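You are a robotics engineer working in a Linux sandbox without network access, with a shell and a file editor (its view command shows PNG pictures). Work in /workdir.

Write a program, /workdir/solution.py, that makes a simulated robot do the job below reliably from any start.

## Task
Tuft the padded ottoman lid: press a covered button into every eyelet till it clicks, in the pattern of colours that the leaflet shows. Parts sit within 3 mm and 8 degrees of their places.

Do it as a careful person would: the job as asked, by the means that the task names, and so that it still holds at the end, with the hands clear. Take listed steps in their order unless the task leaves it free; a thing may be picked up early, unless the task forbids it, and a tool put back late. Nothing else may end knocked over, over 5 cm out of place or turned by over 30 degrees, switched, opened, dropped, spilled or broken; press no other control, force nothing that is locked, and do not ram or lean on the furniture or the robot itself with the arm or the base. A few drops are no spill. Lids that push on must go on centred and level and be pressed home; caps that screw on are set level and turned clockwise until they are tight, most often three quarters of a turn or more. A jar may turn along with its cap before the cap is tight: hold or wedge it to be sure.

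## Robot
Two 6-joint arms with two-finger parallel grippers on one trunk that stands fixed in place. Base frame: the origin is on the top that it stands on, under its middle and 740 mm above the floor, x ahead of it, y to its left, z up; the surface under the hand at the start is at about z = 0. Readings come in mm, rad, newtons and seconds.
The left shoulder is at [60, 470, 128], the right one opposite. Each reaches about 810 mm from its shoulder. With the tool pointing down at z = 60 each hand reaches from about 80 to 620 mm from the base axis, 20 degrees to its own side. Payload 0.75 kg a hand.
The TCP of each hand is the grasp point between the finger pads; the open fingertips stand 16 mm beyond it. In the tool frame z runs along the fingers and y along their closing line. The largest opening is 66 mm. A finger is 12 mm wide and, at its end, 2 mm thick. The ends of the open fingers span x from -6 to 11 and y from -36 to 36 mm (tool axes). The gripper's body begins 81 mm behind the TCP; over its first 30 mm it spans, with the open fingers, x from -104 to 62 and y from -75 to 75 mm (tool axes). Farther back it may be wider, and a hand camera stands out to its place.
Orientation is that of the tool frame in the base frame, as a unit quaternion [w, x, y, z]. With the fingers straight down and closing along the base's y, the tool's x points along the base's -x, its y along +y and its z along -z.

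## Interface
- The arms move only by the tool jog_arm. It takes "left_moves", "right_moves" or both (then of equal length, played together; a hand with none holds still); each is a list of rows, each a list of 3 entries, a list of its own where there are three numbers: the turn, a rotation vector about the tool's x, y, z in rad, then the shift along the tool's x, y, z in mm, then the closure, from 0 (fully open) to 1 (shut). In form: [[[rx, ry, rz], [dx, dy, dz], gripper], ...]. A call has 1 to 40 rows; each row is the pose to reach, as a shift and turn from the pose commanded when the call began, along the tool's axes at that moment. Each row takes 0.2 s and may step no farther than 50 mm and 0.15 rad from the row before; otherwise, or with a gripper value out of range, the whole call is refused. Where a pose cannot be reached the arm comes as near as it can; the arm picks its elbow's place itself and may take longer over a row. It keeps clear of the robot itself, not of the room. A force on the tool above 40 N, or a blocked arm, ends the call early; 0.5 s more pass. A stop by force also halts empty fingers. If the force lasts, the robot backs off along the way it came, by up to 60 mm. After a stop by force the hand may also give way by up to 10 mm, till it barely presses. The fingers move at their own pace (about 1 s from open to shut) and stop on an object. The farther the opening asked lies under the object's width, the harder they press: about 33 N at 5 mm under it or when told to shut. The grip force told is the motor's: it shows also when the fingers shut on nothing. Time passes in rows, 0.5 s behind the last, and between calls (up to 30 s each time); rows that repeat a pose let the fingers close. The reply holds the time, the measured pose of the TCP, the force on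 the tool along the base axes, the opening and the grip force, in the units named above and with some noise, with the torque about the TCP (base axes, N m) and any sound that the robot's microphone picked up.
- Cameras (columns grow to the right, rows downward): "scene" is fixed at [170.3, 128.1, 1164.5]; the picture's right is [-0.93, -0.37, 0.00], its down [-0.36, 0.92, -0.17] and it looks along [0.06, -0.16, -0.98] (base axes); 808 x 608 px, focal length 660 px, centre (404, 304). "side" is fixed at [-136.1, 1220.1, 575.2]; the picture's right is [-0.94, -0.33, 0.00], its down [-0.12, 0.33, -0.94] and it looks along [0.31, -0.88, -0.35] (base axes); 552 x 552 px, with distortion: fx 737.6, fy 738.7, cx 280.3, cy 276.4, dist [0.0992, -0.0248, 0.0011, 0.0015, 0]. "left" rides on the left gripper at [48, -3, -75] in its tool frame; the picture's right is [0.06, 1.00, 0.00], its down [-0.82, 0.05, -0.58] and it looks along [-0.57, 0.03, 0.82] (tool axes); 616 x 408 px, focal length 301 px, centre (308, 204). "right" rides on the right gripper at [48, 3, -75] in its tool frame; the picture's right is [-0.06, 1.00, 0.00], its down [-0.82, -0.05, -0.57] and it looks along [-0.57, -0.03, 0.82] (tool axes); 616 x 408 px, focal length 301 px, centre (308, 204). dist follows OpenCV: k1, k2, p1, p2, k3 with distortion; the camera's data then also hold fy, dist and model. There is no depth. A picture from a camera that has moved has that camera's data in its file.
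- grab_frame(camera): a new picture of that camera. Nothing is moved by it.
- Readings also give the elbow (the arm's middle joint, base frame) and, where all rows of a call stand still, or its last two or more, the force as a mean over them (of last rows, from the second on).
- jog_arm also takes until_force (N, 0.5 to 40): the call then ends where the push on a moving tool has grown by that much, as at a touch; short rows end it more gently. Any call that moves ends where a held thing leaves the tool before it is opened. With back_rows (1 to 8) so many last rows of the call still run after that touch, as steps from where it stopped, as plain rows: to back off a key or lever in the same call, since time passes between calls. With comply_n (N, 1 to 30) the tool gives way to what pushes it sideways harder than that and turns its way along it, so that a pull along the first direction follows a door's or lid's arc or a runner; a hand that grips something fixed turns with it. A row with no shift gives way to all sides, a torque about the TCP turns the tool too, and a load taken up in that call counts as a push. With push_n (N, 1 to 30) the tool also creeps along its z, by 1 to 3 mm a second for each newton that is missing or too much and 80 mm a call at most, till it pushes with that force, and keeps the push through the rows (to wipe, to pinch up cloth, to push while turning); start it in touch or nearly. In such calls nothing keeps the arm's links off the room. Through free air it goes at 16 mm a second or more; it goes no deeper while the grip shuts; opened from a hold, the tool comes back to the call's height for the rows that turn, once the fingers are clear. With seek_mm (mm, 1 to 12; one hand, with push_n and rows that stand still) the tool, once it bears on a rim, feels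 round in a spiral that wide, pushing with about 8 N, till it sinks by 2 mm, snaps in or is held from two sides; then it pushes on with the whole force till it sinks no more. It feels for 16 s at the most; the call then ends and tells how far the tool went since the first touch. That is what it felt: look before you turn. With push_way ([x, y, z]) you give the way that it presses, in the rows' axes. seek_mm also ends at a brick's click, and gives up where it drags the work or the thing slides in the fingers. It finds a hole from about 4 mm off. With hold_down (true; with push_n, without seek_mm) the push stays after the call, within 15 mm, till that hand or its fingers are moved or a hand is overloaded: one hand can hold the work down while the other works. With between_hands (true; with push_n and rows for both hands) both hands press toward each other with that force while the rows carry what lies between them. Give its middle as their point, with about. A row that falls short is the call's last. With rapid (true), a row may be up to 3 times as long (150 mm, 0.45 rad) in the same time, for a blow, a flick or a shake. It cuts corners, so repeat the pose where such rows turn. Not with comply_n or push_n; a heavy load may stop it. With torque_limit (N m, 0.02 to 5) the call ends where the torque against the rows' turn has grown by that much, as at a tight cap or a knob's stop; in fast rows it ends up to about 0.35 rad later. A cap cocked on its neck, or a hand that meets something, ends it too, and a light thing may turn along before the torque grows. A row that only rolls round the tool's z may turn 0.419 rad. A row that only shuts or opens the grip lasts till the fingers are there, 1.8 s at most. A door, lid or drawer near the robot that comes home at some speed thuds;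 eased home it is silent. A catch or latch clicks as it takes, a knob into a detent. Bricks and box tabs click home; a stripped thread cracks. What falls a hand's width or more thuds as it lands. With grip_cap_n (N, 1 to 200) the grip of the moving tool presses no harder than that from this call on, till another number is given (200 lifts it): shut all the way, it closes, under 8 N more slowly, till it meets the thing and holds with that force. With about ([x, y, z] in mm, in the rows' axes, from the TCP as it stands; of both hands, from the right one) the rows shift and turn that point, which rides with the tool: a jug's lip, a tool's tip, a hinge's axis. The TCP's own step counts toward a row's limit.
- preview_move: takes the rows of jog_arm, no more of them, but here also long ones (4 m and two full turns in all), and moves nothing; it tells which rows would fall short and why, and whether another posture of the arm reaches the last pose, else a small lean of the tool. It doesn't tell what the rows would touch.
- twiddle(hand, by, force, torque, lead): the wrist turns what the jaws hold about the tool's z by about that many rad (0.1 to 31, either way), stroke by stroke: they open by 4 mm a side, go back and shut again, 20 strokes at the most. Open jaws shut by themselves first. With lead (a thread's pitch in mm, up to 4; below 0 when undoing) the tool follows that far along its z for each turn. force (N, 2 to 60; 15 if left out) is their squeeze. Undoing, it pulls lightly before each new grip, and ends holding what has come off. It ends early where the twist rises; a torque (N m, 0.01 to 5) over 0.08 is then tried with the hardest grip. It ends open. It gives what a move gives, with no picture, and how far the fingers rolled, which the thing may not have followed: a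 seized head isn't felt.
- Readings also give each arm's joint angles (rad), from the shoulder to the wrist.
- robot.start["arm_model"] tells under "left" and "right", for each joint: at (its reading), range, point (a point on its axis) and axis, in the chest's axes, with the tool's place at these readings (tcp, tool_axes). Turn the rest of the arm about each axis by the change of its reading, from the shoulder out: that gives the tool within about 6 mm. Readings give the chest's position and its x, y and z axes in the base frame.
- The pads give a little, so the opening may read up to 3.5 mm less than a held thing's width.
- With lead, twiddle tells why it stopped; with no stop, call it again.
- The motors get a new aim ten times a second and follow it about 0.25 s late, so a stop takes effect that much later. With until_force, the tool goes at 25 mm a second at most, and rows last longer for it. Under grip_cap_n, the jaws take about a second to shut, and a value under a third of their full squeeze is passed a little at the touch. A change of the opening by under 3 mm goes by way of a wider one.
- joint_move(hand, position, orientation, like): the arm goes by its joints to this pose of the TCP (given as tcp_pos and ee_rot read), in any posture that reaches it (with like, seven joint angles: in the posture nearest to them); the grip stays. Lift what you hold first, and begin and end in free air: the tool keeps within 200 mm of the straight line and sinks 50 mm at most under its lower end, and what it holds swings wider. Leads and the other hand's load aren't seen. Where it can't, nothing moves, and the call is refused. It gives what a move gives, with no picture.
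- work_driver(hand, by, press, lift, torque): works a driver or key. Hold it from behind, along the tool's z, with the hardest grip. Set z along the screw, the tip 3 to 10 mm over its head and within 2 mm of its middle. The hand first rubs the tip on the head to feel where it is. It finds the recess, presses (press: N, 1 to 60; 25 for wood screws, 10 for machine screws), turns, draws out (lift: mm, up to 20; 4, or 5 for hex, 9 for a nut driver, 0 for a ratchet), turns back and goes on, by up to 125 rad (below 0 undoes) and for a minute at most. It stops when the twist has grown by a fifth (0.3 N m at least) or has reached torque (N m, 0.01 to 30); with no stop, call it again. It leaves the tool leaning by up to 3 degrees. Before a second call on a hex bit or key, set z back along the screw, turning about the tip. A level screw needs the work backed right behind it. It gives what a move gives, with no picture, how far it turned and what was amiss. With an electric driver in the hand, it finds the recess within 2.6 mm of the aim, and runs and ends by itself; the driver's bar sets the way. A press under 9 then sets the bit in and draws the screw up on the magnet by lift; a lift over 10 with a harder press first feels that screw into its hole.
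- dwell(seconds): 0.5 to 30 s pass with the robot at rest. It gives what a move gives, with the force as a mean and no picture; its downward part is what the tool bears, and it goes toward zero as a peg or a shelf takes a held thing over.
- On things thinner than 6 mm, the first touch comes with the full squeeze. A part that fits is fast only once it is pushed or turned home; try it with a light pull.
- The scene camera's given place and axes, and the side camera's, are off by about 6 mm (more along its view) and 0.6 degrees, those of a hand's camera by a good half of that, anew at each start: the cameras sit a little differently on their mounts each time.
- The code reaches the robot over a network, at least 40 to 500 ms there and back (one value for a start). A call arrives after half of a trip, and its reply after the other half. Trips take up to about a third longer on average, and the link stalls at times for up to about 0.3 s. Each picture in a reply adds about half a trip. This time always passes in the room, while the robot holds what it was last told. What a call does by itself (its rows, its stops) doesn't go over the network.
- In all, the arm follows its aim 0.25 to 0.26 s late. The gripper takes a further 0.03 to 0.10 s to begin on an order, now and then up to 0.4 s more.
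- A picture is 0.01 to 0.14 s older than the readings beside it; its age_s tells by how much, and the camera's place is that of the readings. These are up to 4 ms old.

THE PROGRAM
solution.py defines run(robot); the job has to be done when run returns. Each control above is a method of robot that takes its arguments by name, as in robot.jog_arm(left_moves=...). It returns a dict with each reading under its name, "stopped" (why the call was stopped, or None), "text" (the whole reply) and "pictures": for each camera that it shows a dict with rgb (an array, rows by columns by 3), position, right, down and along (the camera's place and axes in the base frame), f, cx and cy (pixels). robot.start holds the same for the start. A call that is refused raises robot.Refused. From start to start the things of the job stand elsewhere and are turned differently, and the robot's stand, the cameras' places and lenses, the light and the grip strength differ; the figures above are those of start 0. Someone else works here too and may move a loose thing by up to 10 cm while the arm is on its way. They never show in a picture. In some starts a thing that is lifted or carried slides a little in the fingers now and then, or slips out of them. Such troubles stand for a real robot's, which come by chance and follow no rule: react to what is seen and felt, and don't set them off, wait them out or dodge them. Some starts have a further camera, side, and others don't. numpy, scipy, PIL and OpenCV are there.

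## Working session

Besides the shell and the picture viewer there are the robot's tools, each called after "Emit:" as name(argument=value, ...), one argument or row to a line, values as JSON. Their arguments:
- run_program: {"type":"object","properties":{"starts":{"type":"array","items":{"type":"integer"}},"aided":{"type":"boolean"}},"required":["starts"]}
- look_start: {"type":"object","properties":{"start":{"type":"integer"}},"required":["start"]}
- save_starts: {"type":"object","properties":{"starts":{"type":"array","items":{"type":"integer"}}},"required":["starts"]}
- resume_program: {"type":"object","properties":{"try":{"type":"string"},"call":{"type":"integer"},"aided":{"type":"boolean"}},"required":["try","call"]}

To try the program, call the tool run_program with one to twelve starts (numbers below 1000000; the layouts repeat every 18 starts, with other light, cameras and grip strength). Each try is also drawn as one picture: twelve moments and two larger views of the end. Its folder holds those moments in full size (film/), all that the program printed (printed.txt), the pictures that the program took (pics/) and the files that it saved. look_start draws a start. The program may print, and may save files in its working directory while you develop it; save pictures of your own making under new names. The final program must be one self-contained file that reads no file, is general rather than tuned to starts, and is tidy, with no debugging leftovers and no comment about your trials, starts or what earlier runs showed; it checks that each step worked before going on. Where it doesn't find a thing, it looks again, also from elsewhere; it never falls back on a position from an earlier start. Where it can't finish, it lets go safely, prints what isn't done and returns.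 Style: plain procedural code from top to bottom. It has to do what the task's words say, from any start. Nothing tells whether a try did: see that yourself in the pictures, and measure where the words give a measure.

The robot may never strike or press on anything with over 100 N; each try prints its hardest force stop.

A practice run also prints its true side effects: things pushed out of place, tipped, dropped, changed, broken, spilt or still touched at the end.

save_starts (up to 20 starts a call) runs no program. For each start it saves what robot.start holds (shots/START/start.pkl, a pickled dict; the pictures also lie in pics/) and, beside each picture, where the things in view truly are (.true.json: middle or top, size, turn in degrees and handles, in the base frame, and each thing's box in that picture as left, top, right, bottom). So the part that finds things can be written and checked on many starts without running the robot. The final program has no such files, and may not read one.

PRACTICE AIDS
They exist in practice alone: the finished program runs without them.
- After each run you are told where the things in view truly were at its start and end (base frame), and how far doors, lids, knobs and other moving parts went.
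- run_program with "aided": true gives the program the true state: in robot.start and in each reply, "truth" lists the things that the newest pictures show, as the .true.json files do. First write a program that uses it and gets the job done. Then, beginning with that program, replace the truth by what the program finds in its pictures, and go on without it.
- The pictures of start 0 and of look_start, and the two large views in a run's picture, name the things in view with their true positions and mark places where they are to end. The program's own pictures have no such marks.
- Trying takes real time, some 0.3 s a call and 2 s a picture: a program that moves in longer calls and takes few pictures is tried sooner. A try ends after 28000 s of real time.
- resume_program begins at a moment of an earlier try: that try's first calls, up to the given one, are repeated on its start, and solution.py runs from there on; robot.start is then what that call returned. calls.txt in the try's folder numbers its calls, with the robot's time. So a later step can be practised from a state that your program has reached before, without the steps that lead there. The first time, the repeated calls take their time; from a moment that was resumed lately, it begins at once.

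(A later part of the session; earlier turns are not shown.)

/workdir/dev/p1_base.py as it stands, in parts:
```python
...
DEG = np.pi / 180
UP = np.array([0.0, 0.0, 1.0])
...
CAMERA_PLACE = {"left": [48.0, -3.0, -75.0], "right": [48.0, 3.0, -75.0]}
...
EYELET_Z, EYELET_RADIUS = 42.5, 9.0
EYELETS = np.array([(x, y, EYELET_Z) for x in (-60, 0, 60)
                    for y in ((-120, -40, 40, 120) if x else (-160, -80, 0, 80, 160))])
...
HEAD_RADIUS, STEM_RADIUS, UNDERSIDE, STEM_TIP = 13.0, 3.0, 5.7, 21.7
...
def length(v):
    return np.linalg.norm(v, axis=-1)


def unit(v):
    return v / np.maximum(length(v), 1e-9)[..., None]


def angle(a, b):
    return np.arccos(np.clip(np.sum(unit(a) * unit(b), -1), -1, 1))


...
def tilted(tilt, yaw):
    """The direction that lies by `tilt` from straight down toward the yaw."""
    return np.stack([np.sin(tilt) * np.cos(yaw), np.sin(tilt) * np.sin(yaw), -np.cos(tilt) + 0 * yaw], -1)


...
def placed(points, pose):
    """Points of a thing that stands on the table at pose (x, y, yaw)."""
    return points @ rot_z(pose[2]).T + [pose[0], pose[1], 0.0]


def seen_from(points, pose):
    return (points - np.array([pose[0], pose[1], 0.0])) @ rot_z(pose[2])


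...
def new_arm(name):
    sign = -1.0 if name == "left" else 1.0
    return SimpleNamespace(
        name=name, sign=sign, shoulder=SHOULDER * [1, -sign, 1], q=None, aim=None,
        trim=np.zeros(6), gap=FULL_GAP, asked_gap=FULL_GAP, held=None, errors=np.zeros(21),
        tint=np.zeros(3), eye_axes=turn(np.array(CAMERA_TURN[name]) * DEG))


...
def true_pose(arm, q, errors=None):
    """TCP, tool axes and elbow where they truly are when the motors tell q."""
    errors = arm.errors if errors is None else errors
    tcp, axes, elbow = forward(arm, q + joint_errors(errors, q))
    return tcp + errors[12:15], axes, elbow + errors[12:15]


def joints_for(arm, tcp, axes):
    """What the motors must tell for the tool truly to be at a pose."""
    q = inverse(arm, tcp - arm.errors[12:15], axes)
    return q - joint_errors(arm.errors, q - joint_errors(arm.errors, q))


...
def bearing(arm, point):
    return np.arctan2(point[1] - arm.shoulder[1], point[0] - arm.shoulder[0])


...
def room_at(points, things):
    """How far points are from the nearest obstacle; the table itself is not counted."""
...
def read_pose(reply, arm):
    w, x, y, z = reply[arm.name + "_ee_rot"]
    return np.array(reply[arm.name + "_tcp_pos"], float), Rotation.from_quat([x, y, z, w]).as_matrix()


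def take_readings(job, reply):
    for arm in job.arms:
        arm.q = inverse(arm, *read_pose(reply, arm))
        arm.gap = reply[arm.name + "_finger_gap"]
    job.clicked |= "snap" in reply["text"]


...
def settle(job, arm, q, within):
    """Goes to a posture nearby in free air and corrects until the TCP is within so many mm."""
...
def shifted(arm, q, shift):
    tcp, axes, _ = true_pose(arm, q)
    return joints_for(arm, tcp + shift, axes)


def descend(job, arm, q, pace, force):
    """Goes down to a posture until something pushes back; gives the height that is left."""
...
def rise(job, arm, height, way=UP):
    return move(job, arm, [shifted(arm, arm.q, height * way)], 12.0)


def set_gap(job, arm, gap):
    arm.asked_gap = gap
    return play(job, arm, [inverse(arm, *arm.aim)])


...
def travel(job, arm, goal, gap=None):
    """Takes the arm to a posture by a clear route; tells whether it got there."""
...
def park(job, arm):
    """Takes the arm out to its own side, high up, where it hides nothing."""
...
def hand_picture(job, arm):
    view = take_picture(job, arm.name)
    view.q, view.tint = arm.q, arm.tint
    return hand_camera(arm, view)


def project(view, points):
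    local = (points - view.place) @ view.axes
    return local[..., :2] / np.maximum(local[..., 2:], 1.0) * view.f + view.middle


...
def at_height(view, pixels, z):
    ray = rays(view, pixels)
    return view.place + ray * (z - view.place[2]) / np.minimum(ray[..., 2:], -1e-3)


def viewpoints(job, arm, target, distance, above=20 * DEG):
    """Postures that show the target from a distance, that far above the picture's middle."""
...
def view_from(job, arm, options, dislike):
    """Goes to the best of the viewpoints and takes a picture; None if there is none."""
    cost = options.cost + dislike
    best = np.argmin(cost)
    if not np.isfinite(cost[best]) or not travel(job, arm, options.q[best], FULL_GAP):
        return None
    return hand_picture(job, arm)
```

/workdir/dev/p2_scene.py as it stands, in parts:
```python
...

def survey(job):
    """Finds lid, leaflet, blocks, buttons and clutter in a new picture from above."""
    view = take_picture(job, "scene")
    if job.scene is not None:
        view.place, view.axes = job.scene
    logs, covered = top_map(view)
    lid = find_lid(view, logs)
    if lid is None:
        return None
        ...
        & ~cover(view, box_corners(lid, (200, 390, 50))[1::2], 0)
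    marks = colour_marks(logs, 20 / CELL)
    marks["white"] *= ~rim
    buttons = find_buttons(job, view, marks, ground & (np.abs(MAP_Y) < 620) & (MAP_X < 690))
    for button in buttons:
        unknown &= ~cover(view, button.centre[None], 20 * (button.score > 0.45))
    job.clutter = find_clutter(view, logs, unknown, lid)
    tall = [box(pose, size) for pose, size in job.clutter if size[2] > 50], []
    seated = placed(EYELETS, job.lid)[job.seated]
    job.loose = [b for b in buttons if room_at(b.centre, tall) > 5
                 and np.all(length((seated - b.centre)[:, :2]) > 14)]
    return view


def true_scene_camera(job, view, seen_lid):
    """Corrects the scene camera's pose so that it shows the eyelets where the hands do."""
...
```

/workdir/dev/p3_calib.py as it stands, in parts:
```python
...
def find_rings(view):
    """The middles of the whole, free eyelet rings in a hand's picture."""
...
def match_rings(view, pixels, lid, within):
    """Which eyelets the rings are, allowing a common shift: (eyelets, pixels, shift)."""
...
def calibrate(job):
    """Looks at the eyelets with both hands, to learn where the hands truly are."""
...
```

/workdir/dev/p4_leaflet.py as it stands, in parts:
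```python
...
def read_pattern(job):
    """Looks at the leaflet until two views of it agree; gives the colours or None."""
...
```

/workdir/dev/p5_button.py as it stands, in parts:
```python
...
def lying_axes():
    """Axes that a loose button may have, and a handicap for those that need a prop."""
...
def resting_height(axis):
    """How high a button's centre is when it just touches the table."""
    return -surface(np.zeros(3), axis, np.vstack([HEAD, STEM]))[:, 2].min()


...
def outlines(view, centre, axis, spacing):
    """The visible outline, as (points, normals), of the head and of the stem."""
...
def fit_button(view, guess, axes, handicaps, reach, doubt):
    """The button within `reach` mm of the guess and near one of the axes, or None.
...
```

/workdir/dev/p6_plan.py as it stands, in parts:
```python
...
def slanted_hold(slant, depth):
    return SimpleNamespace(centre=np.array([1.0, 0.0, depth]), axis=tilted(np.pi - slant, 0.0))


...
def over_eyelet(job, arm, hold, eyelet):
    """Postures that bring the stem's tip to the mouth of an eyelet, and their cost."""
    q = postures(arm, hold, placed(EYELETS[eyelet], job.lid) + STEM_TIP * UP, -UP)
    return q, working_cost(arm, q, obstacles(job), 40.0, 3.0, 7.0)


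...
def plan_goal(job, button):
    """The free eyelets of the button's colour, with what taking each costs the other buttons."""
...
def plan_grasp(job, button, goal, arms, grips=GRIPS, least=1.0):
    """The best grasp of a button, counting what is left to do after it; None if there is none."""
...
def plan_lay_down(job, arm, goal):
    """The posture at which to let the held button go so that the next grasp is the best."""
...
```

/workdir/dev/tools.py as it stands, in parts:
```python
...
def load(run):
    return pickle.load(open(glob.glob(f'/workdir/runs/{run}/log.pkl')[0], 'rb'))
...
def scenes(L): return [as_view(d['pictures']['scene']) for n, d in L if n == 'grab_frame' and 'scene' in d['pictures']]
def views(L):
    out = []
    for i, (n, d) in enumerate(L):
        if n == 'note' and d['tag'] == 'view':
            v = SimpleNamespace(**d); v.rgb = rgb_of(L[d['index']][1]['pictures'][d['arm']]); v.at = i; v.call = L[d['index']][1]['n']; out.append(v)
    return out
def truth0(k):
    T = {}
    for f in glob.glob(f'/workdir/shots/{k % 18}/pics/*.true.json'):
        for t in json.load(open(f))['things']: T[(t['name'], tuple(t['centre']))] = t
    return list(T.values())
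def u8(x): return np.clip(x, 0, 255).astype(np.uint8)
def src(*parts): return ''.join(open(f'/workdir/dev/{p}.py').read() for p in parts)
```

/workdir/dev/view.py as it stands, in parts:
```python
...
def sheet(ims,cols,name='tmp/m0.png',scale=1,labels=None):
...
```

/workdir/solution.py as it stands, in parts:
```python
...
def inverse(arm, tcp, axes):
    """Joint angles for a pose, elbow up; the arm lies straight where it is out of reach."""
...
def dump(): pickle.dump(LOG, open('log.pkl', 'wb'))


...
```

```bash
cd /workdir; cat > dev/p7_job.py <<'E'


# ---------------------------------------------------------------- handling a button

def in_world(arm, hold):
    tcp, axes, _ = true_pose(arm, arm.q)
    return tcp + axes @ hold.centre, axes @ hold.axis


def still_held(arm):
    """Whether the fingers stand apart by a button's head; if not, the button is written off."""
    if not 19 < arm.gap < 29:
        arm.held = None
    return arm.held is not None


def inspect(job, arm, button):
    """Looks at a button from above to learn its pose; tells whether it is there."""
    for distance, sight in ((175, -UP), (200, tilted(25 * DEG, bearing(arm, button.centre)))):
        options = viewpoints(job, arm, button.centre, distance)
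        view = view_from(job, arm, options, angle(options.sight, sight) / (8 * DEG)
                         + np.abs(options.heading) / (60 * DEG))
        found = view and fit_button(view, button, *lying_axes(), 14, (8.0, 3 * DEG))
        if found:
            button.centre, button.axis = found.centre, found.axis
            if abs(found.centre[2] - resting_height(found.axis)) < 5 and angle(found.axis, -UP) > 30 * DEG:
                button.centre[2] = resting_height(found.axis)
            return True
    return False


def pick(job, button, grasp):
    """Takes the button by its head and lifts it; tells whether it is in the hand."""
    arm, q = grasp.arm, grasp.q
    closing = true_pose(arm, q)[1][:, 1]
    way = unit(UP - closing * closing[2])
    if not travel(job, arm, shifted(arm, q, APPROACH * way), grasp.gap):
        return False
    found = fit_button(hand_picture(job, arm), button, [button.axis], [0], 9, (3.0, 3 * DEG))
    if found is None:
        return False
    q = shifted(arm, q, found.centre - button.centre)
    if settle(job, arm, shifted(arm, q, 20 * way), 1.2) and descend(job, arm, q, 4.0, 12) < 3.5:
        set_gap(job, arm, 0.0)
        arm.held = grasp.hold
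        if not still_held(arm):
            set_gap(job, arm, grasp.gap)
    rise(job, arm, APPROACH, way)
    if still_held(arm):
        job.loose = [b for b in job.loose if b is not button]
        arm.held.colour = button.colour
    return arm.held is not None


def measure_hold(arm, view):
    """Updates the hold from a picture of the hand; tells whether the button was found in it."""
    tcp, axes, _ = true_pose(arm, view.q)
    slant = np.arctan2(arm.held.axis[0], arm.held.axis[2])
    changes = np.arange(-60, 61, 5) * DEG
    guess = SimpleNamespace(colour=arm.held.colour, centre=tcp + axes @ arm.held.centre)
    found = fit_button(view, guess, slanted_hold(slant + changes, 0).axis @ axes.T,
                       0.3 * np.minimum(np.abs(changes), 0.5), 8, (1.5, 3 * DEG))
    if found:
        arm.held.centre, arm.held.axis = (found.centre - tcp) @ axes, found.axis @ axes
    return found is not None


def upright_at(arm, tip):
    """The posture nearest to the present one that stands the held button with its tip there."""
    axes = true_pose(arm, arm.q)[1]
    axes = Rotation.align_vectors(-UP, axes @ arm.held.axis)[0].as_matrix() @ axes
    return joints_for(arm, tip + STEM_TIP * UP - axes @ arm.held.centre, axes)


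def hover(job, arm, goal):
    """Carries the button to above the best eyelet; gives (eyelet, where its mouth is seen) or None."""
    for _ in range(4):
        options = [over_eyelet(job, arm, arm.held, k) for k in goal.eyelets]
        costs = np.array([cost + extra + 0.3 * length(q - arm.q)
                          for (q, cost), extra in zip(options, goal.extra)])
        k, roll = np.unravel_index(costs.argmin(), costs.shape)
        if not np.isfinite(costs[k, roll]):
            return None
        eyelet = goal.eyelets[k]
        arrived = travel(job, arm, shifted(arm, options[k][0][roll], HOVER * UP))
        if not (still_held(arm) and arrived):
            return None
        view = hand_picture(job, arm)
        if not measure_hold(arm, view):
            return None
        centre, axis = in_world(arm, arm.held)
        mouth = placed(EYELETS[eyelet], job.lid)
        if angle(axis, -UP) > 10 * DEG or length(centre + STEM_TIP * axis - mouth - HOVER * UP) > 7:
            continue
        which, pixels, _ = match_rings(view, find_rings(view), job.lid, 10)
        debug(which=which, pixels=pixels, eyelet=eyelet, mouth=mouth)
        if eyelet in which:
            return eyelet, at_height(view, pixels[which == eyelet][0], EYELET_Z)
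        park(job, arm)
        survey(job)
    return None


def insert(job, arm, goal):
    """Sets the held button's stem into an eyelet and lets go; gives (eyelet, mouth) or None."""
    for nudge in (0.0, 2.5, -2.5):
        target = hover(job, arm, goal)
        if target is None:
            return None
        eyelet, mouth = target
        ahead = unit((mouth - true_pose(arm, arm.q)[0] - true_pose(arm, arm.q)[1] @ CAMERA_PLACE[arm.name]) * [1, 1, 0])
        q = upright_at(arm, mouth + nudge * ahead)
        if not settle(job, arm, shifted(arm, q, 5 * UP), 0.7):
            return None
        left = descend(job, arm, shifted(arm, q, -INSERTED * UP), 2.5, 12)
        debug(left=left)
        if not still_held(arm):
            rise(job, arm, APPROACH)
            return None
        if left < 4.0:
            let_go(job, arm, 28.0)
            return target
        rise(job, arm, HOVER)
    return None


def let_go(job, arm, height):
    set_gap(job, arm, 40.0)
    arm.held = None
    rise(job, arm, height)


def press(job, arm, mouth, colour):
    """Presses the button that stands in an eyelet with the shut fingers; tells whether it clicked."""
    guess = SimpleNamespace(colour=colour, centre=mouth + UNDERSIDE * UP)
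    found = fit_button(hand_picture(job, arm), guess, [-UP], [0], 7, (3.0, 3 * DEG))
    if found is None or length((found.centre - mouth)[:2]) > 7:
        return job.clicked
    set_gap(job, arm, 0.0)
    axes = true_pose(arm, arm.q)[1]
    lowest = np.array([2 - 6 * np.clip(axes[2, 0] / 0.1, -1, 1), 0.0, 15.5])
    top = mouth + (UNDERSIDE - HEAD[-1, 0]) * UP
    q = joints_for(arm, top - axes @ lowest, axes)
    settle(job, arm, shifted(arm, q, 9 * UP), 2.0)
    for depth, force in ((8, 16), (14, 20), (20, 20)):
        if not job.clicked:
            left = descend(job, arm, shifted(arm, q, -depth * UP), 2.5, force)
            debug(pressed=left - depth, clicked=job.clicked)
    rise(job, arm, APPROACH)
    return job.clicked


def lay_down(job, arm, goal, fallback):
    """Lays the held button on the table, the better to be taken again."""
    q = plan_lay_down(job, arm, goal)
    q = fallback if q is None else q
    if travel(job, arm, shifted(arm, q, 30 * UP)) and still_held(arm):
        measure_hold(arm, hand_picture(job, arm))
        centre, axis = in_world(arm, arm.held)
        if q is not fallback:
            q = shifted(arm, arm.q, (resting_height(axis) - centre[2]) * UP)
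        descend(job, arm, q, 3.0, 12)
        let_go(job, arm, APPROACH)


def work_on(job, button):
    """One turn with a button: it is pressed into an eyelet, or laid down for a better grasp."""
    goal = plan_goal(job, button)
    grasp = plan_grasp(job, button, goal, job.arms, GRIPS[:2])
    arm = grasp.arm if grasp else min(job.arms, key=lambda a: length(button.centre - a.shoulder))
    if not inspect(job, arm, button):
        job.empty_places.append(button.centre)
        return
    grasp = plan_grasp(job, button, goal, job.arms) or plan_grasp(job, button, goal, job.arms, least=-3.0)
    debug(button=vars(button).copy(), grasp=grasp, goal=goal)
    if grasp and grasp.arm is not arm:
        park(job, arm)
    if not (grasp and pick(job, button, grasp)):
        job.hard_places.append(button.centre)
        job.failed_grasps += [(grasp.arm.name, grasp.q)] if grasp else []
        return
    arm, job.clicked = grasp.arm, False
    target = insert(job, arm, goal) if grasp.direct else None
    if target:
        job.seated[target[0]] = press(job, arm, target[1], button.colour)
    elif arm.held:
        lay_down(job, arm, goal, grasp.q)


# ---------------------------------------------------------------- the job

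def next_button(job):
    """The leaflet goes colour by colour from the fewest to the most; awkward buttons wait."""
    def rank(button):
        setbacks = sum(length(button.centre - place) < 15 for place in job.hard_places)
        crowding = sum(length(button.centre - other.centre) < 45 for other in job.loose)
        return setbacks // 2, job.pattern.count(button.colour), button.colour, crowding, -button.score

    return min(job.loose, key=rank, default=None)


def look_round(job):
    """Parks both hands and surveys the table, more than once if need be."""
    for _ in range(3):
        for arm in job.arms:
            park(job, arm)
        view = survey(job)
        if view:
            return view
    return None


def run(robot):
    job = SimpleNamespace(
        robot=robot, arms=[new_arm("left"), new_arm("right")], aim_lost={"left", "right"},
        scene=None, lid=None, pattern=None, loose=[], seated=np.zeros(len(EYELETS), bool),
        clicked=False, empty_places=[], hard_places=[], failed_grasps=[])
    take_readings(job, robot.start)
    for arm in job.arms:
        arm.aim = read_pose(robot.start, arm)

    view = look_round(job)
    if view is None:
        print("Not done: the lid and its leaflet were not found.")
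        return
    seen_lid = job.lid
    if not calibrate(job):
        print("Not done: the hands' cameras did not find the eyelets.")
        return
    true_scene_camera(job, view, seen_lid)
    look_round(job)
    job.pattern = read_pattern(job)
    if job.pattern is None:
        print("Not done: the leaflet could not be read.")
        return
    debug(job=job)

    for _ in range(45):
        look_round(job)
        button = next_button(job)
        if button is None:
            break
        work_on(job, button)
    look_round(job)
    print("seated", job.seated.sum())
E
python3 - <<'E'
def sub(path, pairs):
    s=open(path).read()
    for a,b in pairs:
        assert s.count(a)==1,(path,a,s.count(a))
        s=s.replace(a,b)
    open(path,'w').write(s)
sub('/workdir/dev/p2_scene.py',[
('''    seated = placed(EYELETS, job.lid)[job.seated]
    job.loose = [b for b in buttons if room_at(b.centre, tall) > 5
                 and np.all(length((seated - b.centre)[:, :2]) > 14)]
    return view
''','''    job.loose = likeliest(job, [b for b in buttons if room_at(b.centre, tall) > 5])
    return view
'''),
('''def survey(job):''','''def likeliest(job, buttons):
    """As many of the likeliest buttons of each colour as are still to be used."""
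    ruled_out = np.array([*placed(EYELETS, job.lid)[job.seated], *job.empty_places]).reshape(-1, 3)
    buttons = [b for b in buttons if np.all(length((ruled_out - b.centre)[:, :2]) > 14)]
    if job.pattern is None:
        return buttons[:len(EYELETS)]
    wanted = [colour for colour, seated in zip(job.pattern, job.seated) if not seated]
    return [b for k, b in enumerate(buttons)
            if sum(other.colour == b.colour for other in buttons[:k]) < wanted.count(b.colour)]


def survey(job):'''),
])
E
cat > tmp/t18.py <<'E'
import sys; sys.path.insert(0,'/workdir/dev')
from tools import *
DBG={}
def debug(**k): DBG.update(k)
exec(src('p1_base','p2_scene','p3_calib','p4_leaflet','p5_button','p6_plan','p7_job'))
def make_job(k):
    L=load('00[78]_start%d'%k); v=scenes(L)[-1]
    r=[d for n,d in L if n in('jog_arm','joint_move')][-1]
    job=SimpleNamespace(robot=None,arms=[new_arm("left"),new_arm("right")],scene=None,lid=None,pattern=[dict(w='white',b='blue',r='red')[c] for c in 'wbbwrwrwrwbbw'],loose=[],seated=np.zeros(13,bool),clicked=False,empty_places=[],hard_places=[],failed_grasps=[])
    take_readings(job,r)
    global take_picture
    take_picture=lambda job,name: v
    survey(job); return job
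if __name__=='__main__':
  for k in map(int,sys.argv[1:]):
    job=make_job(k); T=[t for t in truth0(k) if t['name']=='covered button']; t0=time.time()
    lid=[t for t in truth0(k) if 'lid' in t['name']][0]; off=np.r_[job.lid[:2]-lid['centre'][:2],0]
    out=[]
    while job.loose:
        b=next_button(job); t=min(T,key=lambda t:length(b.centre-t['centre'])); goal=plan_goal(job,b)
        if t['tilt']<20:
            b.centre[2]=t['centre'][2]+6.7
            g=plan_grasp(job,b,goal,job.arms); out.append('%s:'%b.colour[0]+(g and '%s%.0f/%.0f%s'%(g.arm.name[0],np.arctan2(g.hold.axis[0],g.hold.axis[2])/DEG,g.cost,'' if g.direct else 'X') or 'NONE(%d,%d)'%tuple(b.centre[:2])))
            if g and g.direct:
                c=[over_eyelet(job,g.arm,g.hold,e)[1].min() for e in goal.eyelets]+goal.extra; job.seated[goal.eyelets[c.argmin()]]=True
            else: job.seated[goal.eyelets[goal.extra.argmin()]]=True
        else:
            s=[]
            for yaw in np.arange(0,360,45)*DEG:
                b.axis=tilted(t['tilt']*DEG,yaw); b.centre[2]=resting_height(b.axis)
                g=plan_grasp(job,b,goal,job.arms); s.append(g and '%.0f%s'%(np.arctan2(g.hold.axis[0],g.hold.axis[2])/DEG,'' if g.direct else 'X') or '-')
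            out.append('%s:T%d[%s]'%(b.colour[0],t['tilt'],' '.join(s))); job.seated[goal.eyelets[goal.extra.argmin()]]=True
        job.loose.remove(b) if False else None; job.loose=[x for x in job.loose if x is not b]
    print(k,' '.join(out),'%.0fs'%(time.time()-t0))
E
(python3 tmp/t18.py 0 1 2 3 4 5 6 7 8 > tmp/o1.txt 2>&1 &  python3 tmp/t18.py 9 10 11 12 13 14 15 16 17 > tmp/o2.txt 2>&1; wait); cat tmp/o1.txt tmp/o2.txt
```

```text
0 r:l23/0 r:l23/1 r:T150[142X 135X - - 165X - - 142X] b:l23/0 b:r23/0 b:r23/1 b:r23/0 w:r23/0 w:l23/0 w:l23/0 w:l23/0 w:l23/0 w:T97[- - 105X - - - 68X -] 11s
1 r:r23/1 r:l23/1 r:l23/0 b:l23/0 b:r23/1 b:r23/1 b:r23/0 w:l23/1 w:r23/0 w:l23/1 w:l23/1 w:r23/0 w:l30/1 9s
2 r:l23/0 r:r23/0 r:l23/0 b:l23/0 b:r23/0 b:l23/0 b:r-15/19X w:r23/0 w:r23/1 w:l23/0 w:r23/0 w:T59[45 45 - -60X 68X 45 - 45] w:l23/1 9s
3 r:r30/1 r:r23/0 r:l23/0 b:T58[30 45 45 30 30 30 30 30] b:r23/2 b:T59[30 38 45 75X 75X 38 45 45] b:r23/0 w:r23/0 w:r23/0 w:l23/0 w:l23/0 w:l23/0 w:l23/0 8s
4 r:l23/0 r:l23/1 r:r23/1 b:r23/0 b:r23/0 b:r23/0 b:r23/0 w:l23/0 w:l23/0 w:l23/0 w:r23/0 w:l23/0 w:l23/1 6s
5 r:T165[150X 135X 142X 142X 135X 142X 150X 165X] r:l23/0 r:r23/0 b:r23/1 b:l23/0 b:r23/0 b:l23/0 w:l23/2 w:l23/0 w:l23/0 w:r23/0 w:l45/5 w:NONE(564,278) 9s
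6 r:r23/0 r:l23/0 r:l23/1 b:r23/0 b:r23/0 b:r23/0 b:r23/0 w:r23/0 w:r23/0 w:l23/0 w:l23/0 w:l23/1 w:T97[82X 82X 68X 82X 82X 52X 60X 60X] 9s
7 r:r23/0 r:l23/0 r:l23/0 b:T97[68X 68X 60X 60X 113X 113X 105X 98X] b:r23/0 b:l23/0 b:r23/0 w:l23/0 w:l23/1 w:l23/0 w:r23/2 w:l23/0 w:l23/0 9s
8 r:l23/0 r:l23/0 r:r23/0 b:T97[90X 75X 52X 52X 52X 60X 60X 68X] b:r23/0 b:l23/0 b:r23/0 w:l23/0 w:r23/0 w:l23/0 w:r23/1 w:l23/0 w:l23/0 8s
9 r:l23/0 r:l23/0 r:r23/0 b:r23/0 b:r23/0 b:l23/0 b:r23/0 w:l23/0 w:l23/1 w:l30/0 w:l23/0 w:r23/0 w:r23/4 10s
10 r:r23/0 r:l23/0 r:r23/0 b:l23/0 b:T165[150X 165X 135X 135X 135X 142X 158X 142X] b:l23/0 b:r15/3 w:r23/1 w:l23/0 w:l23/0 w:T58[38 30 30 30 30 30 52X 38] w:T58[- - 45 - - - 68X -] w:l23/2 13s
11 r:r23/1 r:l23/0 r:l23/0 b:r23/1 b:l23/0 b:r23/0 b:r23/1 w:r23/0 w:r23/0 w:l23/0 w:r23/0 w:l23/0 w:l23/0 7s
12 r:r23/0 r:l23/0 r:l23/0 b:T97[75X -75X 60X 90X 68X 90X 90X 60X] b:r23/1 b:l23/0 b:r23/0 w:l23/0 w:l23/0 w:r23/0 w:l23/1 w:l23/0 w:T97[- - 105X - - - 68X -] 9s
13 r:T165[142X 158X 142X 142X 135X 150X 142X 165X] r:l23/0 r:r23/0 b:l23/0 b:r23/0 b:l23/0 b:r23/1 w:r23/1 w:l23/1 w:T97[75X 75X 98X 113X 98X 60X 68X 68X] w:r23/0 w:l23/0 w:T165[142X 142X 142X 165X 142X 135X 150X 142X] 13s
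14 r:r23/0 r:l23/0 r:r23/1 b:l23/0 b:l23/0 b:r23/0 b:r23/1 w:l23/1 w:r23/0 w:l23/1 w:r23/0 w:r23/0 w:l23/0 8s
15 r:l23/0 r:l23/0 r:r23/0 b:r23/0 b:r23/0 b:l23/0 b:l23/0 w:l23/0 w:l23/0 w:l23/0 w:l23/1 w:r23/0 w:r23/0 8s
16 r:r23/0 r:l23/0 r:l30/1 b:r23/0 b:l23/0 b:r23/0 b:r23/0 w:l23/0 w:l23/0 w:r23/0 w:l23/1 w:T97[75X 60X 60X 60X 52X 90X 98X 82X] w:T97[- - 105X - - - 68X -] 10s
17 r:l23/1 r:r23/0 r:l23/0 b:l23/0 b:r23/0 b:T59[30 30 30 38 45 75X 60X 38] b:l23/0 w:r23/0 w:l23/0 w:l23/0 w:l23/0 w:r23/0 w:r23/0 5s
```

```bash
cd /workdir; cat > dev/harness.py <<'E'


# ================================================================ dev harness
import pickle, time, traceback, sys, copy
np.set_printoptions(precision=1, suppress=True, linewidth=170)
LOG = []; SPY = []; TEXT = []
def pack(rgb): return cv2.imencode('.png', np.asarray(rgb).astype(np.uint8)[..., ::-1])[1].tobytes()
def plain(x):
    if isinstance(x, SimpleNamespace): return SimpleNamespace(**{k: (v.astype(np.uint8) if k == 'rgb' else plain(v)) for k, v in vars(x).items() if k != 'robot'})
    if isinstance(x, (list, tuple)): return [plain(v) for v in x]
    return copy.deepcopy(x)
def note(tag, **kw):
    LOG.append(('note', dict(tag=tag, n=SPY[0].n, t=SPY[0].t, **{k: plain(v) for k, v in kw.items()})))
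def debug(**kw):
    f = sys._getframe(1); note(f.f_code.co_name, caller=f.f_back.f_code.co_name, **kw)
def say(*a): TEXT.append('%4d %4.0f ' % (SPY[0].n, SPY[0].t) + ' '.join(str(x) for x in a))
class Spy:
    def __init__(self, robot):
        self.r = robot; self.start = robot.start; self.Refused = robot.Refused; self.truth = {}; self.t = 0; self.n = 0; SPY.append(self)
        self.keep('start', {}, robot.start)
    def keep(self, name, kw, r):
        d = {k: v for k, v in r.items() if k != 'pictures'}
        d['kw'] = kw; d['n'] = self.n
        d['pictures'] = {c: {**{k: v for k, v in p.items() if k != 'rgb'}, 'png': pack(p['rgb'])} for c, p in (r.get('pictures') or {}).items()}
        self.t = r.get('time_s', self.t)
        LOG.append((name, d))
        if name in ('jog_arm', 'joint_move'):
            odd = [l for l in r['text'].split('\n') if not l.startswith(('left_', 'right_', 'time_s', 'chest', 'left joints', 'right joints', 'heard: snap'))]
            if odd: say('   !!', sys._getframe(4).f_code.co_name, sys._getframe(5).f_code.co_name, ' | '.join(odd)[:150])
    def __getattr__(self, name):
        def f(**kw):
            r = getattr(self.r, name)(**kw); self.n += 1; self.keep(name, kw, r); return r
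        return f
_move = move
def move(job, arm, stops, *a, **kw):
    q0 = arm.q; c0 = inverse(arm, *arm.aim); trim = arm.trim
    r = _move(job, arm, stops, *a, **kw)
    note('move', arm=arm.name, q0=q0, c0=c0, stops=np.array(stops), cmd=inverse(arm, *arm.aim), q=arm.q, stopped=not r, kw=kw, trim=trim, caller=sys._getframe(1).f_code.co_name)
    return r
_hand_picture = hand_picture
def hand_picture(job, arm):
    v = _hand_picture(job, arm)
    note('view', arm=arm.name, index=len(LOG) - 1, errors=arm.errors, lid=np.array(job.lid), caller=sys._getframe(1).f_code.co_name, held=arm.held, **{k: x for k, x in vars(v).items() if k != 'rgb'})
    return v
def traced(name, show):
    f = globals()[name]
    def g(*a, **k):
        t = time.process_time(); r = f(*a, **k)
        s = show(r, *a)
        if s is not None: say(name, s)
        return r
    globals()[name] = g
def tilt_of(b): return '%s %s t%.0f y%.0f' % (b.colour, b.centre, angle(b.axis, -UP) / DEG, np.arctan2(b.axis[1], b.axis[0]) / DEG)
def slant_of(h): return h and '%s s%.0f y%.2f' % (h.centre, np.arctan2(h.axis[0], h.axis[2]) / DEG, h.axis[1])
traced('inspect', lambda r, job, arm, b: '%s %s %s' % (r, arm.name, tilt_of(b)))
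traced('pick', lambda r, job, b, g: '%s %s %s gap %.0f cost %.1f direct %s -> %.1f' % (r, g.arm.name, slant_of(g.hold), g.gap, g.cost, g.direct, g.arm.gap))
traced('measure_hold', lambda r, arm, v: '%s %s' % (r, slant_of(arm.held)))
traced('hover', lambda r, job, arm, goal: r and '%d %s' % (r[0], r[1] - placed(EYELETS[r[0]], job.lid)) or 'None')
traced('descend', lambda r, job, arm, q, *a: '%.1f %s' % (r, (true_pose(arm, arm.q)[0] - true_pose(arm, q)[0])[:2]))
traced('press', lambda r, *a: str(r))
traced('travel', lambda r, *a: None if r else 'False')
traced('plan_lay_down', lambda r, *a: str(r is not None))
traced('read_pattern', lambda r, *a: str(r and ''.join(c[0] for c in r)))
traced('calibrate', lambda r, job: '%s %s' % (r, job.lid * [1, 1, 1 / DEG]))
_survey = survey
def survey(job):
    r = _survey(job); note('survey', job=job, ok=r is not None); return r
_work_on = work_on
def work_on(job, button):
    say('---- work_on', button.colour, button.centre, 'score %.2f' % button.score, 'loose', len(job.loose), 'seated', job.seated.sum())
    return _work_on(job, button)
_run = run
def run(robot):
    spy = Spy(robot); t = time.time()
    try: _run(spy)
    except Exception: traceback.print_exc()
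    pickle.dump(LOG, open('log.pkl', 'wb'))
    open('trace.txt', 'w').write('\n'.join(TEXT) + '\n')
    print('t %.0f real %.0f turns %d fails' % (spy.t, time.time() - t, sum('work_on' in l[:25] for l in TEXT)), [l[:40] for l in TEXT if 'False' in l[:32] or 'None' in l[:32]][:12])
E
cat > build.sh <<'E'
#!/bin/bash
cd /workdir
if [ "$1" = final ]; then cat dev/p[1-7]_*.py | grep -v '^ *debug(' > solution.py; else cat dev/p[1-7]_*.py dev/harness.py > solution.py; fi
python3 -m pyflakes solution.py 2>/dev/null; python3 -c "import ast;ast.parse(open('solution.py').read())"; wc -l solution.py
E
chmod +x build.sh; ./build.sh; python3 -c "import solution"
```

```text
1534 solution.py
```

Emit:
run_program(
  starts=[3],
  aided=true,
)

```text
start 3: the program ran to its end; ended at 437 s after 196 calls; force stops 0; side effects: ot red2 is still touched; picture: runs/010_start3/film.png
truly, at the start (base frame, mm): padded ottoman lid middle [386.0, 23.0, 25.0], turned -90.0 degrees; covered button middle [171.0, 6.0, 15.0], turned 92.0 degrees; covered button middle [225.0, -173.0, 15.0], turned 86.0 degrees; covered button middle [239.0, 13.0, 15.0], turned 0.0 degrees; covered button middle [609.0, 276.0, 15.0], turned -38.0 degrees; covered button middle [110.0, -334.0, 15.0], turned 15.0 degrees; covered button middle [529.0, 319.0, 15.0], turned 16.0 degrees; covered button middle [214.0, 190.0, 15.0], turned -52.0 degrees; covered button middle [261.0, -234.0, 21.0], turned -140.0 degrees; covered button middle [124.0, -279.0, 10.0], turned 66.0 degrees; covered button middle [524.0, 278.0, 10.0], turned -143.0 degrees; covered button middle [308.0, -411.0, 15.0], turned 95.0 degrees; covered button middle [467.0, -330.0, 15.0], turned -96.0 degrees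; covered button middle [136.0, 293.0, 15.0], turned 131.0 degrees; button block middle [320.0, -283.0, 11.0], turned -86.0 degrees; button block middle [335.0, 309.0, 11.0], turned -88.0 degrees
truly, at the end (base frame, mm): padded ottoman lid middle [386.0, 23.0, 25.0], turned -90.0 degrees; covered button middle [386.0, 23.0, 39.0], turned 71.0 degrees; covered button middle [225.0, -173.0, 15.0], turned 86.0 degrees; covered button middle [387.0, 188.0, 72.0], turned -3.0 degrees; covered button middle [609.0, 276.0, 15.0], turned -38.0 degrees; covered button middle [384.0, -137.0, 39.0], turned 86.0 degrees; covered button middle [529.0, 319.0, 15.0], turned 16.0 degrees; covered button middle [214.0, 190.0, 15.0], turned -52.0 degrees; covered button middle [261.0, -234.0, 21.0], turned -140.0 degrees; covered button middle [124.0, -279.0, 10.0], turned 66.0 degrees; covered button middle [524.0, 278.0, 10.0], turned -143.0 degrees; covered button middle [308.0, -411.0, 15.0], turned 95.0 degrees; covered button middle [467.0, -330.0, 15.0], turned -96.0 degrees; covered button middle [136.0, 293.0, 15.0], turned 131.0 degrees; button block middle [335.0, 309.0, 11.0], turned -88.0 degrees; leaflet middle [619.0, 0.0, 133.0], turned -90.0 degrees
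Traceback (most recent call last):
  File "solution.py", line 1530, in run
    try: _run(spy)
         ~~~~^^^^^
  File "solution.py", line 1453, in run
    work_on(job, button)
    ~~~~~~~^^^^^^^^^^^^^
  File "solution.py", line 1526, in work_on
    return _work_on(job, button)
  File "solution.py", line 1393, in work_on
    target = insert(job, arm, goal) if grasp.direct else None
             ~~~~~~^^^^^^^^^^^^^^^^
  File "solution.py", line 1317, in insert
    target = hover(job, arm, goal)
  File "solution.py", line 1503, in g
    t = time.process_time(); r = f(*a, **k)
                                 ~^^^^^^^^^
  File "solution.py", line 1305, in hover
    which, pixels, _ = match_rings(view, find_rings(view), job.lid, 10)
                                         ~~~~~~~~~~^^^^^^
  File "solution.py", line 781, in find_rings
    if (abs(cv2.contourArea(outline) / (np.pi / 4 * sizes[0] * sizes[1]) - 1) < 0.03
            ~~~~~~~~~~~~~~~~~~~~~~~~~^~~~~~~~~~~~~~~~~~~~~~~~~~~~~~~~~~~
ZeroDivisionError: float division by zero
t 437 real 875 turns 5 fails ['  49  133 travel False', '  49  133 pick False right [ 1.  0. 12.]']
```

```bash
cd /workdir; cat runs/010_start3/trace.txt; head -60 runs/010_start3/calls.txt | tail -16 | cut -c1-200
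```

```text
  38  100 calibrate True [383.   24.7  -0.2]
  44  120 read_pattern wbbwrwrwrwbbw
  45  120 ---- work_on red [ 108. -334.   22.] score 0.83 loose 13 seated 0
  48  128 inspect True right red [ 108.7 -334.    19.8] t0 y-6
  49  133    !! move travel right hand out of reach, approached as far as the arm can: row 18 (row 18: the arm would meet the robot's body; short by 2.0 mm and 0.105 rad)
  49  133 travel False
  49  133 pick False right [ 1.  0. 12.] s23 y0.00 gap 46 cost 0.7 direct True -> 46.0
  54  144 ---- work_on red [ 108. -334.   22.] score 0.83 loose 13 seated 0
  57  151 inspect True right red [ 108.5 -333.9   20. ] t0 y-1
  61  161    !! move descend right hand out of reach, approached as far as the arm can: row 7 (row 7: the arm would meet the robot's body; short by 3.0 mm and 0.0 rad)
  61  161 descend 3.2 [-0.6  0.6]
  63  164 pick True right [ 1.  0. 12.] s23 y0.00 gap 46 cost 1.1 direct True -> 24.1
  65  168 measure_hold True [ 1.1 -0.2 12.9] s22 y-0.02
  70  182 measure_hold True [ 1.  -0.2 13.1] s22 y-0.02
  74  194 measure_hold True [ 0.9 -0.2 13.3] s21 y-0.02
  78  207 measure_hold True [ 0.9 -0.2 13.3] s21 y-0.02
  78  207 hover 4 [-2.  -0.9  0. ]
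  83  214 descend 4.7 [1.9 1. ]
  86  216 measure_hold True [ 0.9 -0.2 13.3] s21 y-0.02
  90  229 measure_hold True [ 0.9 -0.2 13.2] s21 y-0.02
  90  229 hover 4 [-1.6 -0.8  0. ]
  95  236 descend 3.6 [1.1 0.5]
 102  245    !! move descend stopped in row 8 (right hand): the force on the tool changed by as much as was asked; the commanded pose now lies on the row's line, as far along as t
 102  245 descend 7.7 [ 1.  -0.6]
 103  246 press True
 106  252 ---- work_on red [168.   6.  22.] score 0.82 loose 12 seated 1
 109  262 inspect True right red [169.6   7.6  24. ] t0 y-153
 113  269 descend -1.1 [0.4 0. ]
 115  272 pick True right [ 1.  0. 12.] s23 y0.00 gap 46 cost 0.2 direct True -> 24.5
 117  275 measure_hold True [-0.6 -0.4 10. ] s22 y0.01
 117  275 hover 6 [ 1.2 -4.   0. ]
 122  282 descend 7.3 [1.7 2.8]
 125  285 measure_hold True [-1.1 -0.4 10.3] s28 y0.02
 131  302 measure_hold True [-1.  -0.3 10. ] s28 y0.01
 131  302 hover 6 [ 0.8 -3.8  0. ]
 136  309 descend 10.0 [1.5 3.5]
 139  311 measure_hold True [-1.5 -0.3 10. ] s35 y0.01
 139  311 hover 6 [ 1.4 -3.8  0. ]
 141  316 descend 4.1 [0.5 1.6]
 142  317 plan_lay_down True
 144  326 measure_hold True [-1.  -0.3  9.5] s31 y0.02
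 145  329 descend 0.1 [-0.2 -0.2]
 149  336 ---- work_on red [ 414. -420.   22.] score 0.93 loose 12 seated 1
 151  342 inspect True right red [ 414.7 -421.7   13.6] t60 y179
 156  349 descend -0.8 [ 0.2 -1. ]
 158  352 pick True right [ 1.  0. 12.] s30 y0.00 gap 46 cost 0.4 direct True -> 24.6
 160  357 measure_hold True [ 1.8 -0.3  9.7] s29 y-0.00
 160  357 hover 6 [ 0.9 -4.6  0. ]
 165  364 descend 1.8 [0.2 0.5]
 172  373 descend 9.7 [0.9 3.6]
 173  374 press True
 176  382 ---- work_on red [236.  14.  22.] score 0.65 loose 11 seated 2
 179  392 inspect True left red [235.4  13.4  19.6] t0 y-172
 184  400 descend -0.2 [-1.2  1.5]
 186  403 pick True left [ 1.  0. 12.] s23 y0.00 gap 46 cost 0.3 direct True -> 24.4
 188  406 measure_hold True [-1.6  0.  11.7] s20 y0.02
 192  421 measure_hold True [-1.5  0.1 11.5] s21 y0.02
 196  437 measure_hold True [-1.5  0.  11.4] s21 y0.05
45 120.2 s grab_frame
46 126.6 s jog_arm
47 128.0 s jog_arm
48 128.1 s grab_frame
49 133.3 s jog_arm
50 137.8 s jog_arm
51 141.8 s jog_arm
52 142.6 s jog_arm
53 143.5 s joint_move
54 143.6 s grab_frame
55 150.0 s jog_arm
56 151.4 s jog_arm
57 151.5 s grab_frame
58 157.1 s jog_arm
59 157.2 s grab_frame
60 158.9 s jog_arm
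```

```bash
cd /workdir; cat >> dev/tools.py <<'E'
def notes(L, tag=None, caller=None):
    return [SimpleNamespace(at=i, **d) for i, (n, d) in enumerate(L) if n == 'note' and (tag is None or d['tag'] == tag) and (caller is None or d.get('caller') == caller)]
PARTS = ('p1_base', 'p2_scene', 'p3_calib', 'p4_leaflet', 'p5_button', 'p6_plan', 'p7_job')
DBG = {}
def debug(**k): DBG.update(k)
def zoom(v, p, half=60, z=3, gamma=1.0):
    M = np.array([[z, 0, z * (half - p[0])], [0, z, z * (half - p[1])]], float)
    im = cv2.warpAffine(v.rgb.astype(np.float32), M, (int(2 * half * z), int(2 * half * z)), flags=cv2.INTER_CUBIC)
    im = u8(255 * (np.maximum(im, 0) / 255) ** gamma).copy()
    def dots(P, col, r=1):
        for q in np.reshape(P, (-1, 2)): cv2.circle(im, tuple(np.round(M @ np.r_[q, 1]).astype(int).tolist()), r, col, -1)
    return im, dots
E
cat > tmp/v1.py <<'E'
import sys; sys.path.insert(0,'/workdir/dev')
from tools import *
exec(src(*PARTS))
L=load(sys.argv[1]); V=views(L); F=notes(L,'fit_button','measure_hold')
want=list(map(int,sys.argv[2:]))
ims=[];lab=[]
for f in F:
    if want and f.n not in want: continue
    v=[v for v in V if v.at<f.at][-1]; c,ax=f.pose
    im,dots=zoom(v,project(v,c+25*ax),80,2.5)
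    for part in outlines(v,c,ax,3): dots(part[0],(0,255,0))
    for e in placed(EYELETS,v.lid):
        if (e-v.place)@v.axes[:,2]>30: dots(project(v,e+9*np.c_[WAYS,0*WAYS[:,0]][::3]),(0,255,255))
    ims.append(im); lab.append('%d %.2f'%(f.n,f.share))
    T=[t for t in L[v.index][1].get('truth',[]) if t['name']=='covered button']
    lid=[t for t in L[0][1].get('truth',[]) if 'lid' in t['name']]
    if T:
        t=min(T,key=lambda t:length(c-t['centre'])); lid=lid[0]
        print(f.n,'est in lid',seen_from(c+6.7*ax,v.lid),'tilt %.0f'%(angle(ax,-UP)/DEG),'true',seen_from(np.array(t['centre'],float),[*lid['centre'][:2],((lid['yaw']+180)%180-90)*DEG]),t['tilt'])
sheet(ims,4,'tmp/m0.png',1,lab)
E
python3 tmp/v1.py 010_start3 65 78 86 117 125 139 160 188
```

```text
65 est in lid [   1.1  -160.23   68.56] tilt 1 true [  -2. -159.   67.] 1
78 est in lid [  -1.91 -161.69   72.92] tilt 0 true [  -4. -162.   72.] 1
86 est in lid [  -1.15 -160.21   69.51] tilt 0 true [  -4. -161.   69.] 2
117 est in lid [ 4.13 -4.01 73.32] tilt 1 true [ 2. -1. 70.] 1
125 est in lid [ 0.29 -0.96 69.35] tilt 6 true [-2.  2. 66.] 7
139 est in lid [ 0.14 -0.43 70.56] tilt 7 true [-2.  3. 67.] 7
160 est in lid [-1.82 -2.12 71.48] tilt 1 true [-4.  2. 68.] 1
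188 est in lid [  3.39 158.17  74.3 ] tilt 2 true [  2. 164.  73.] 3
```

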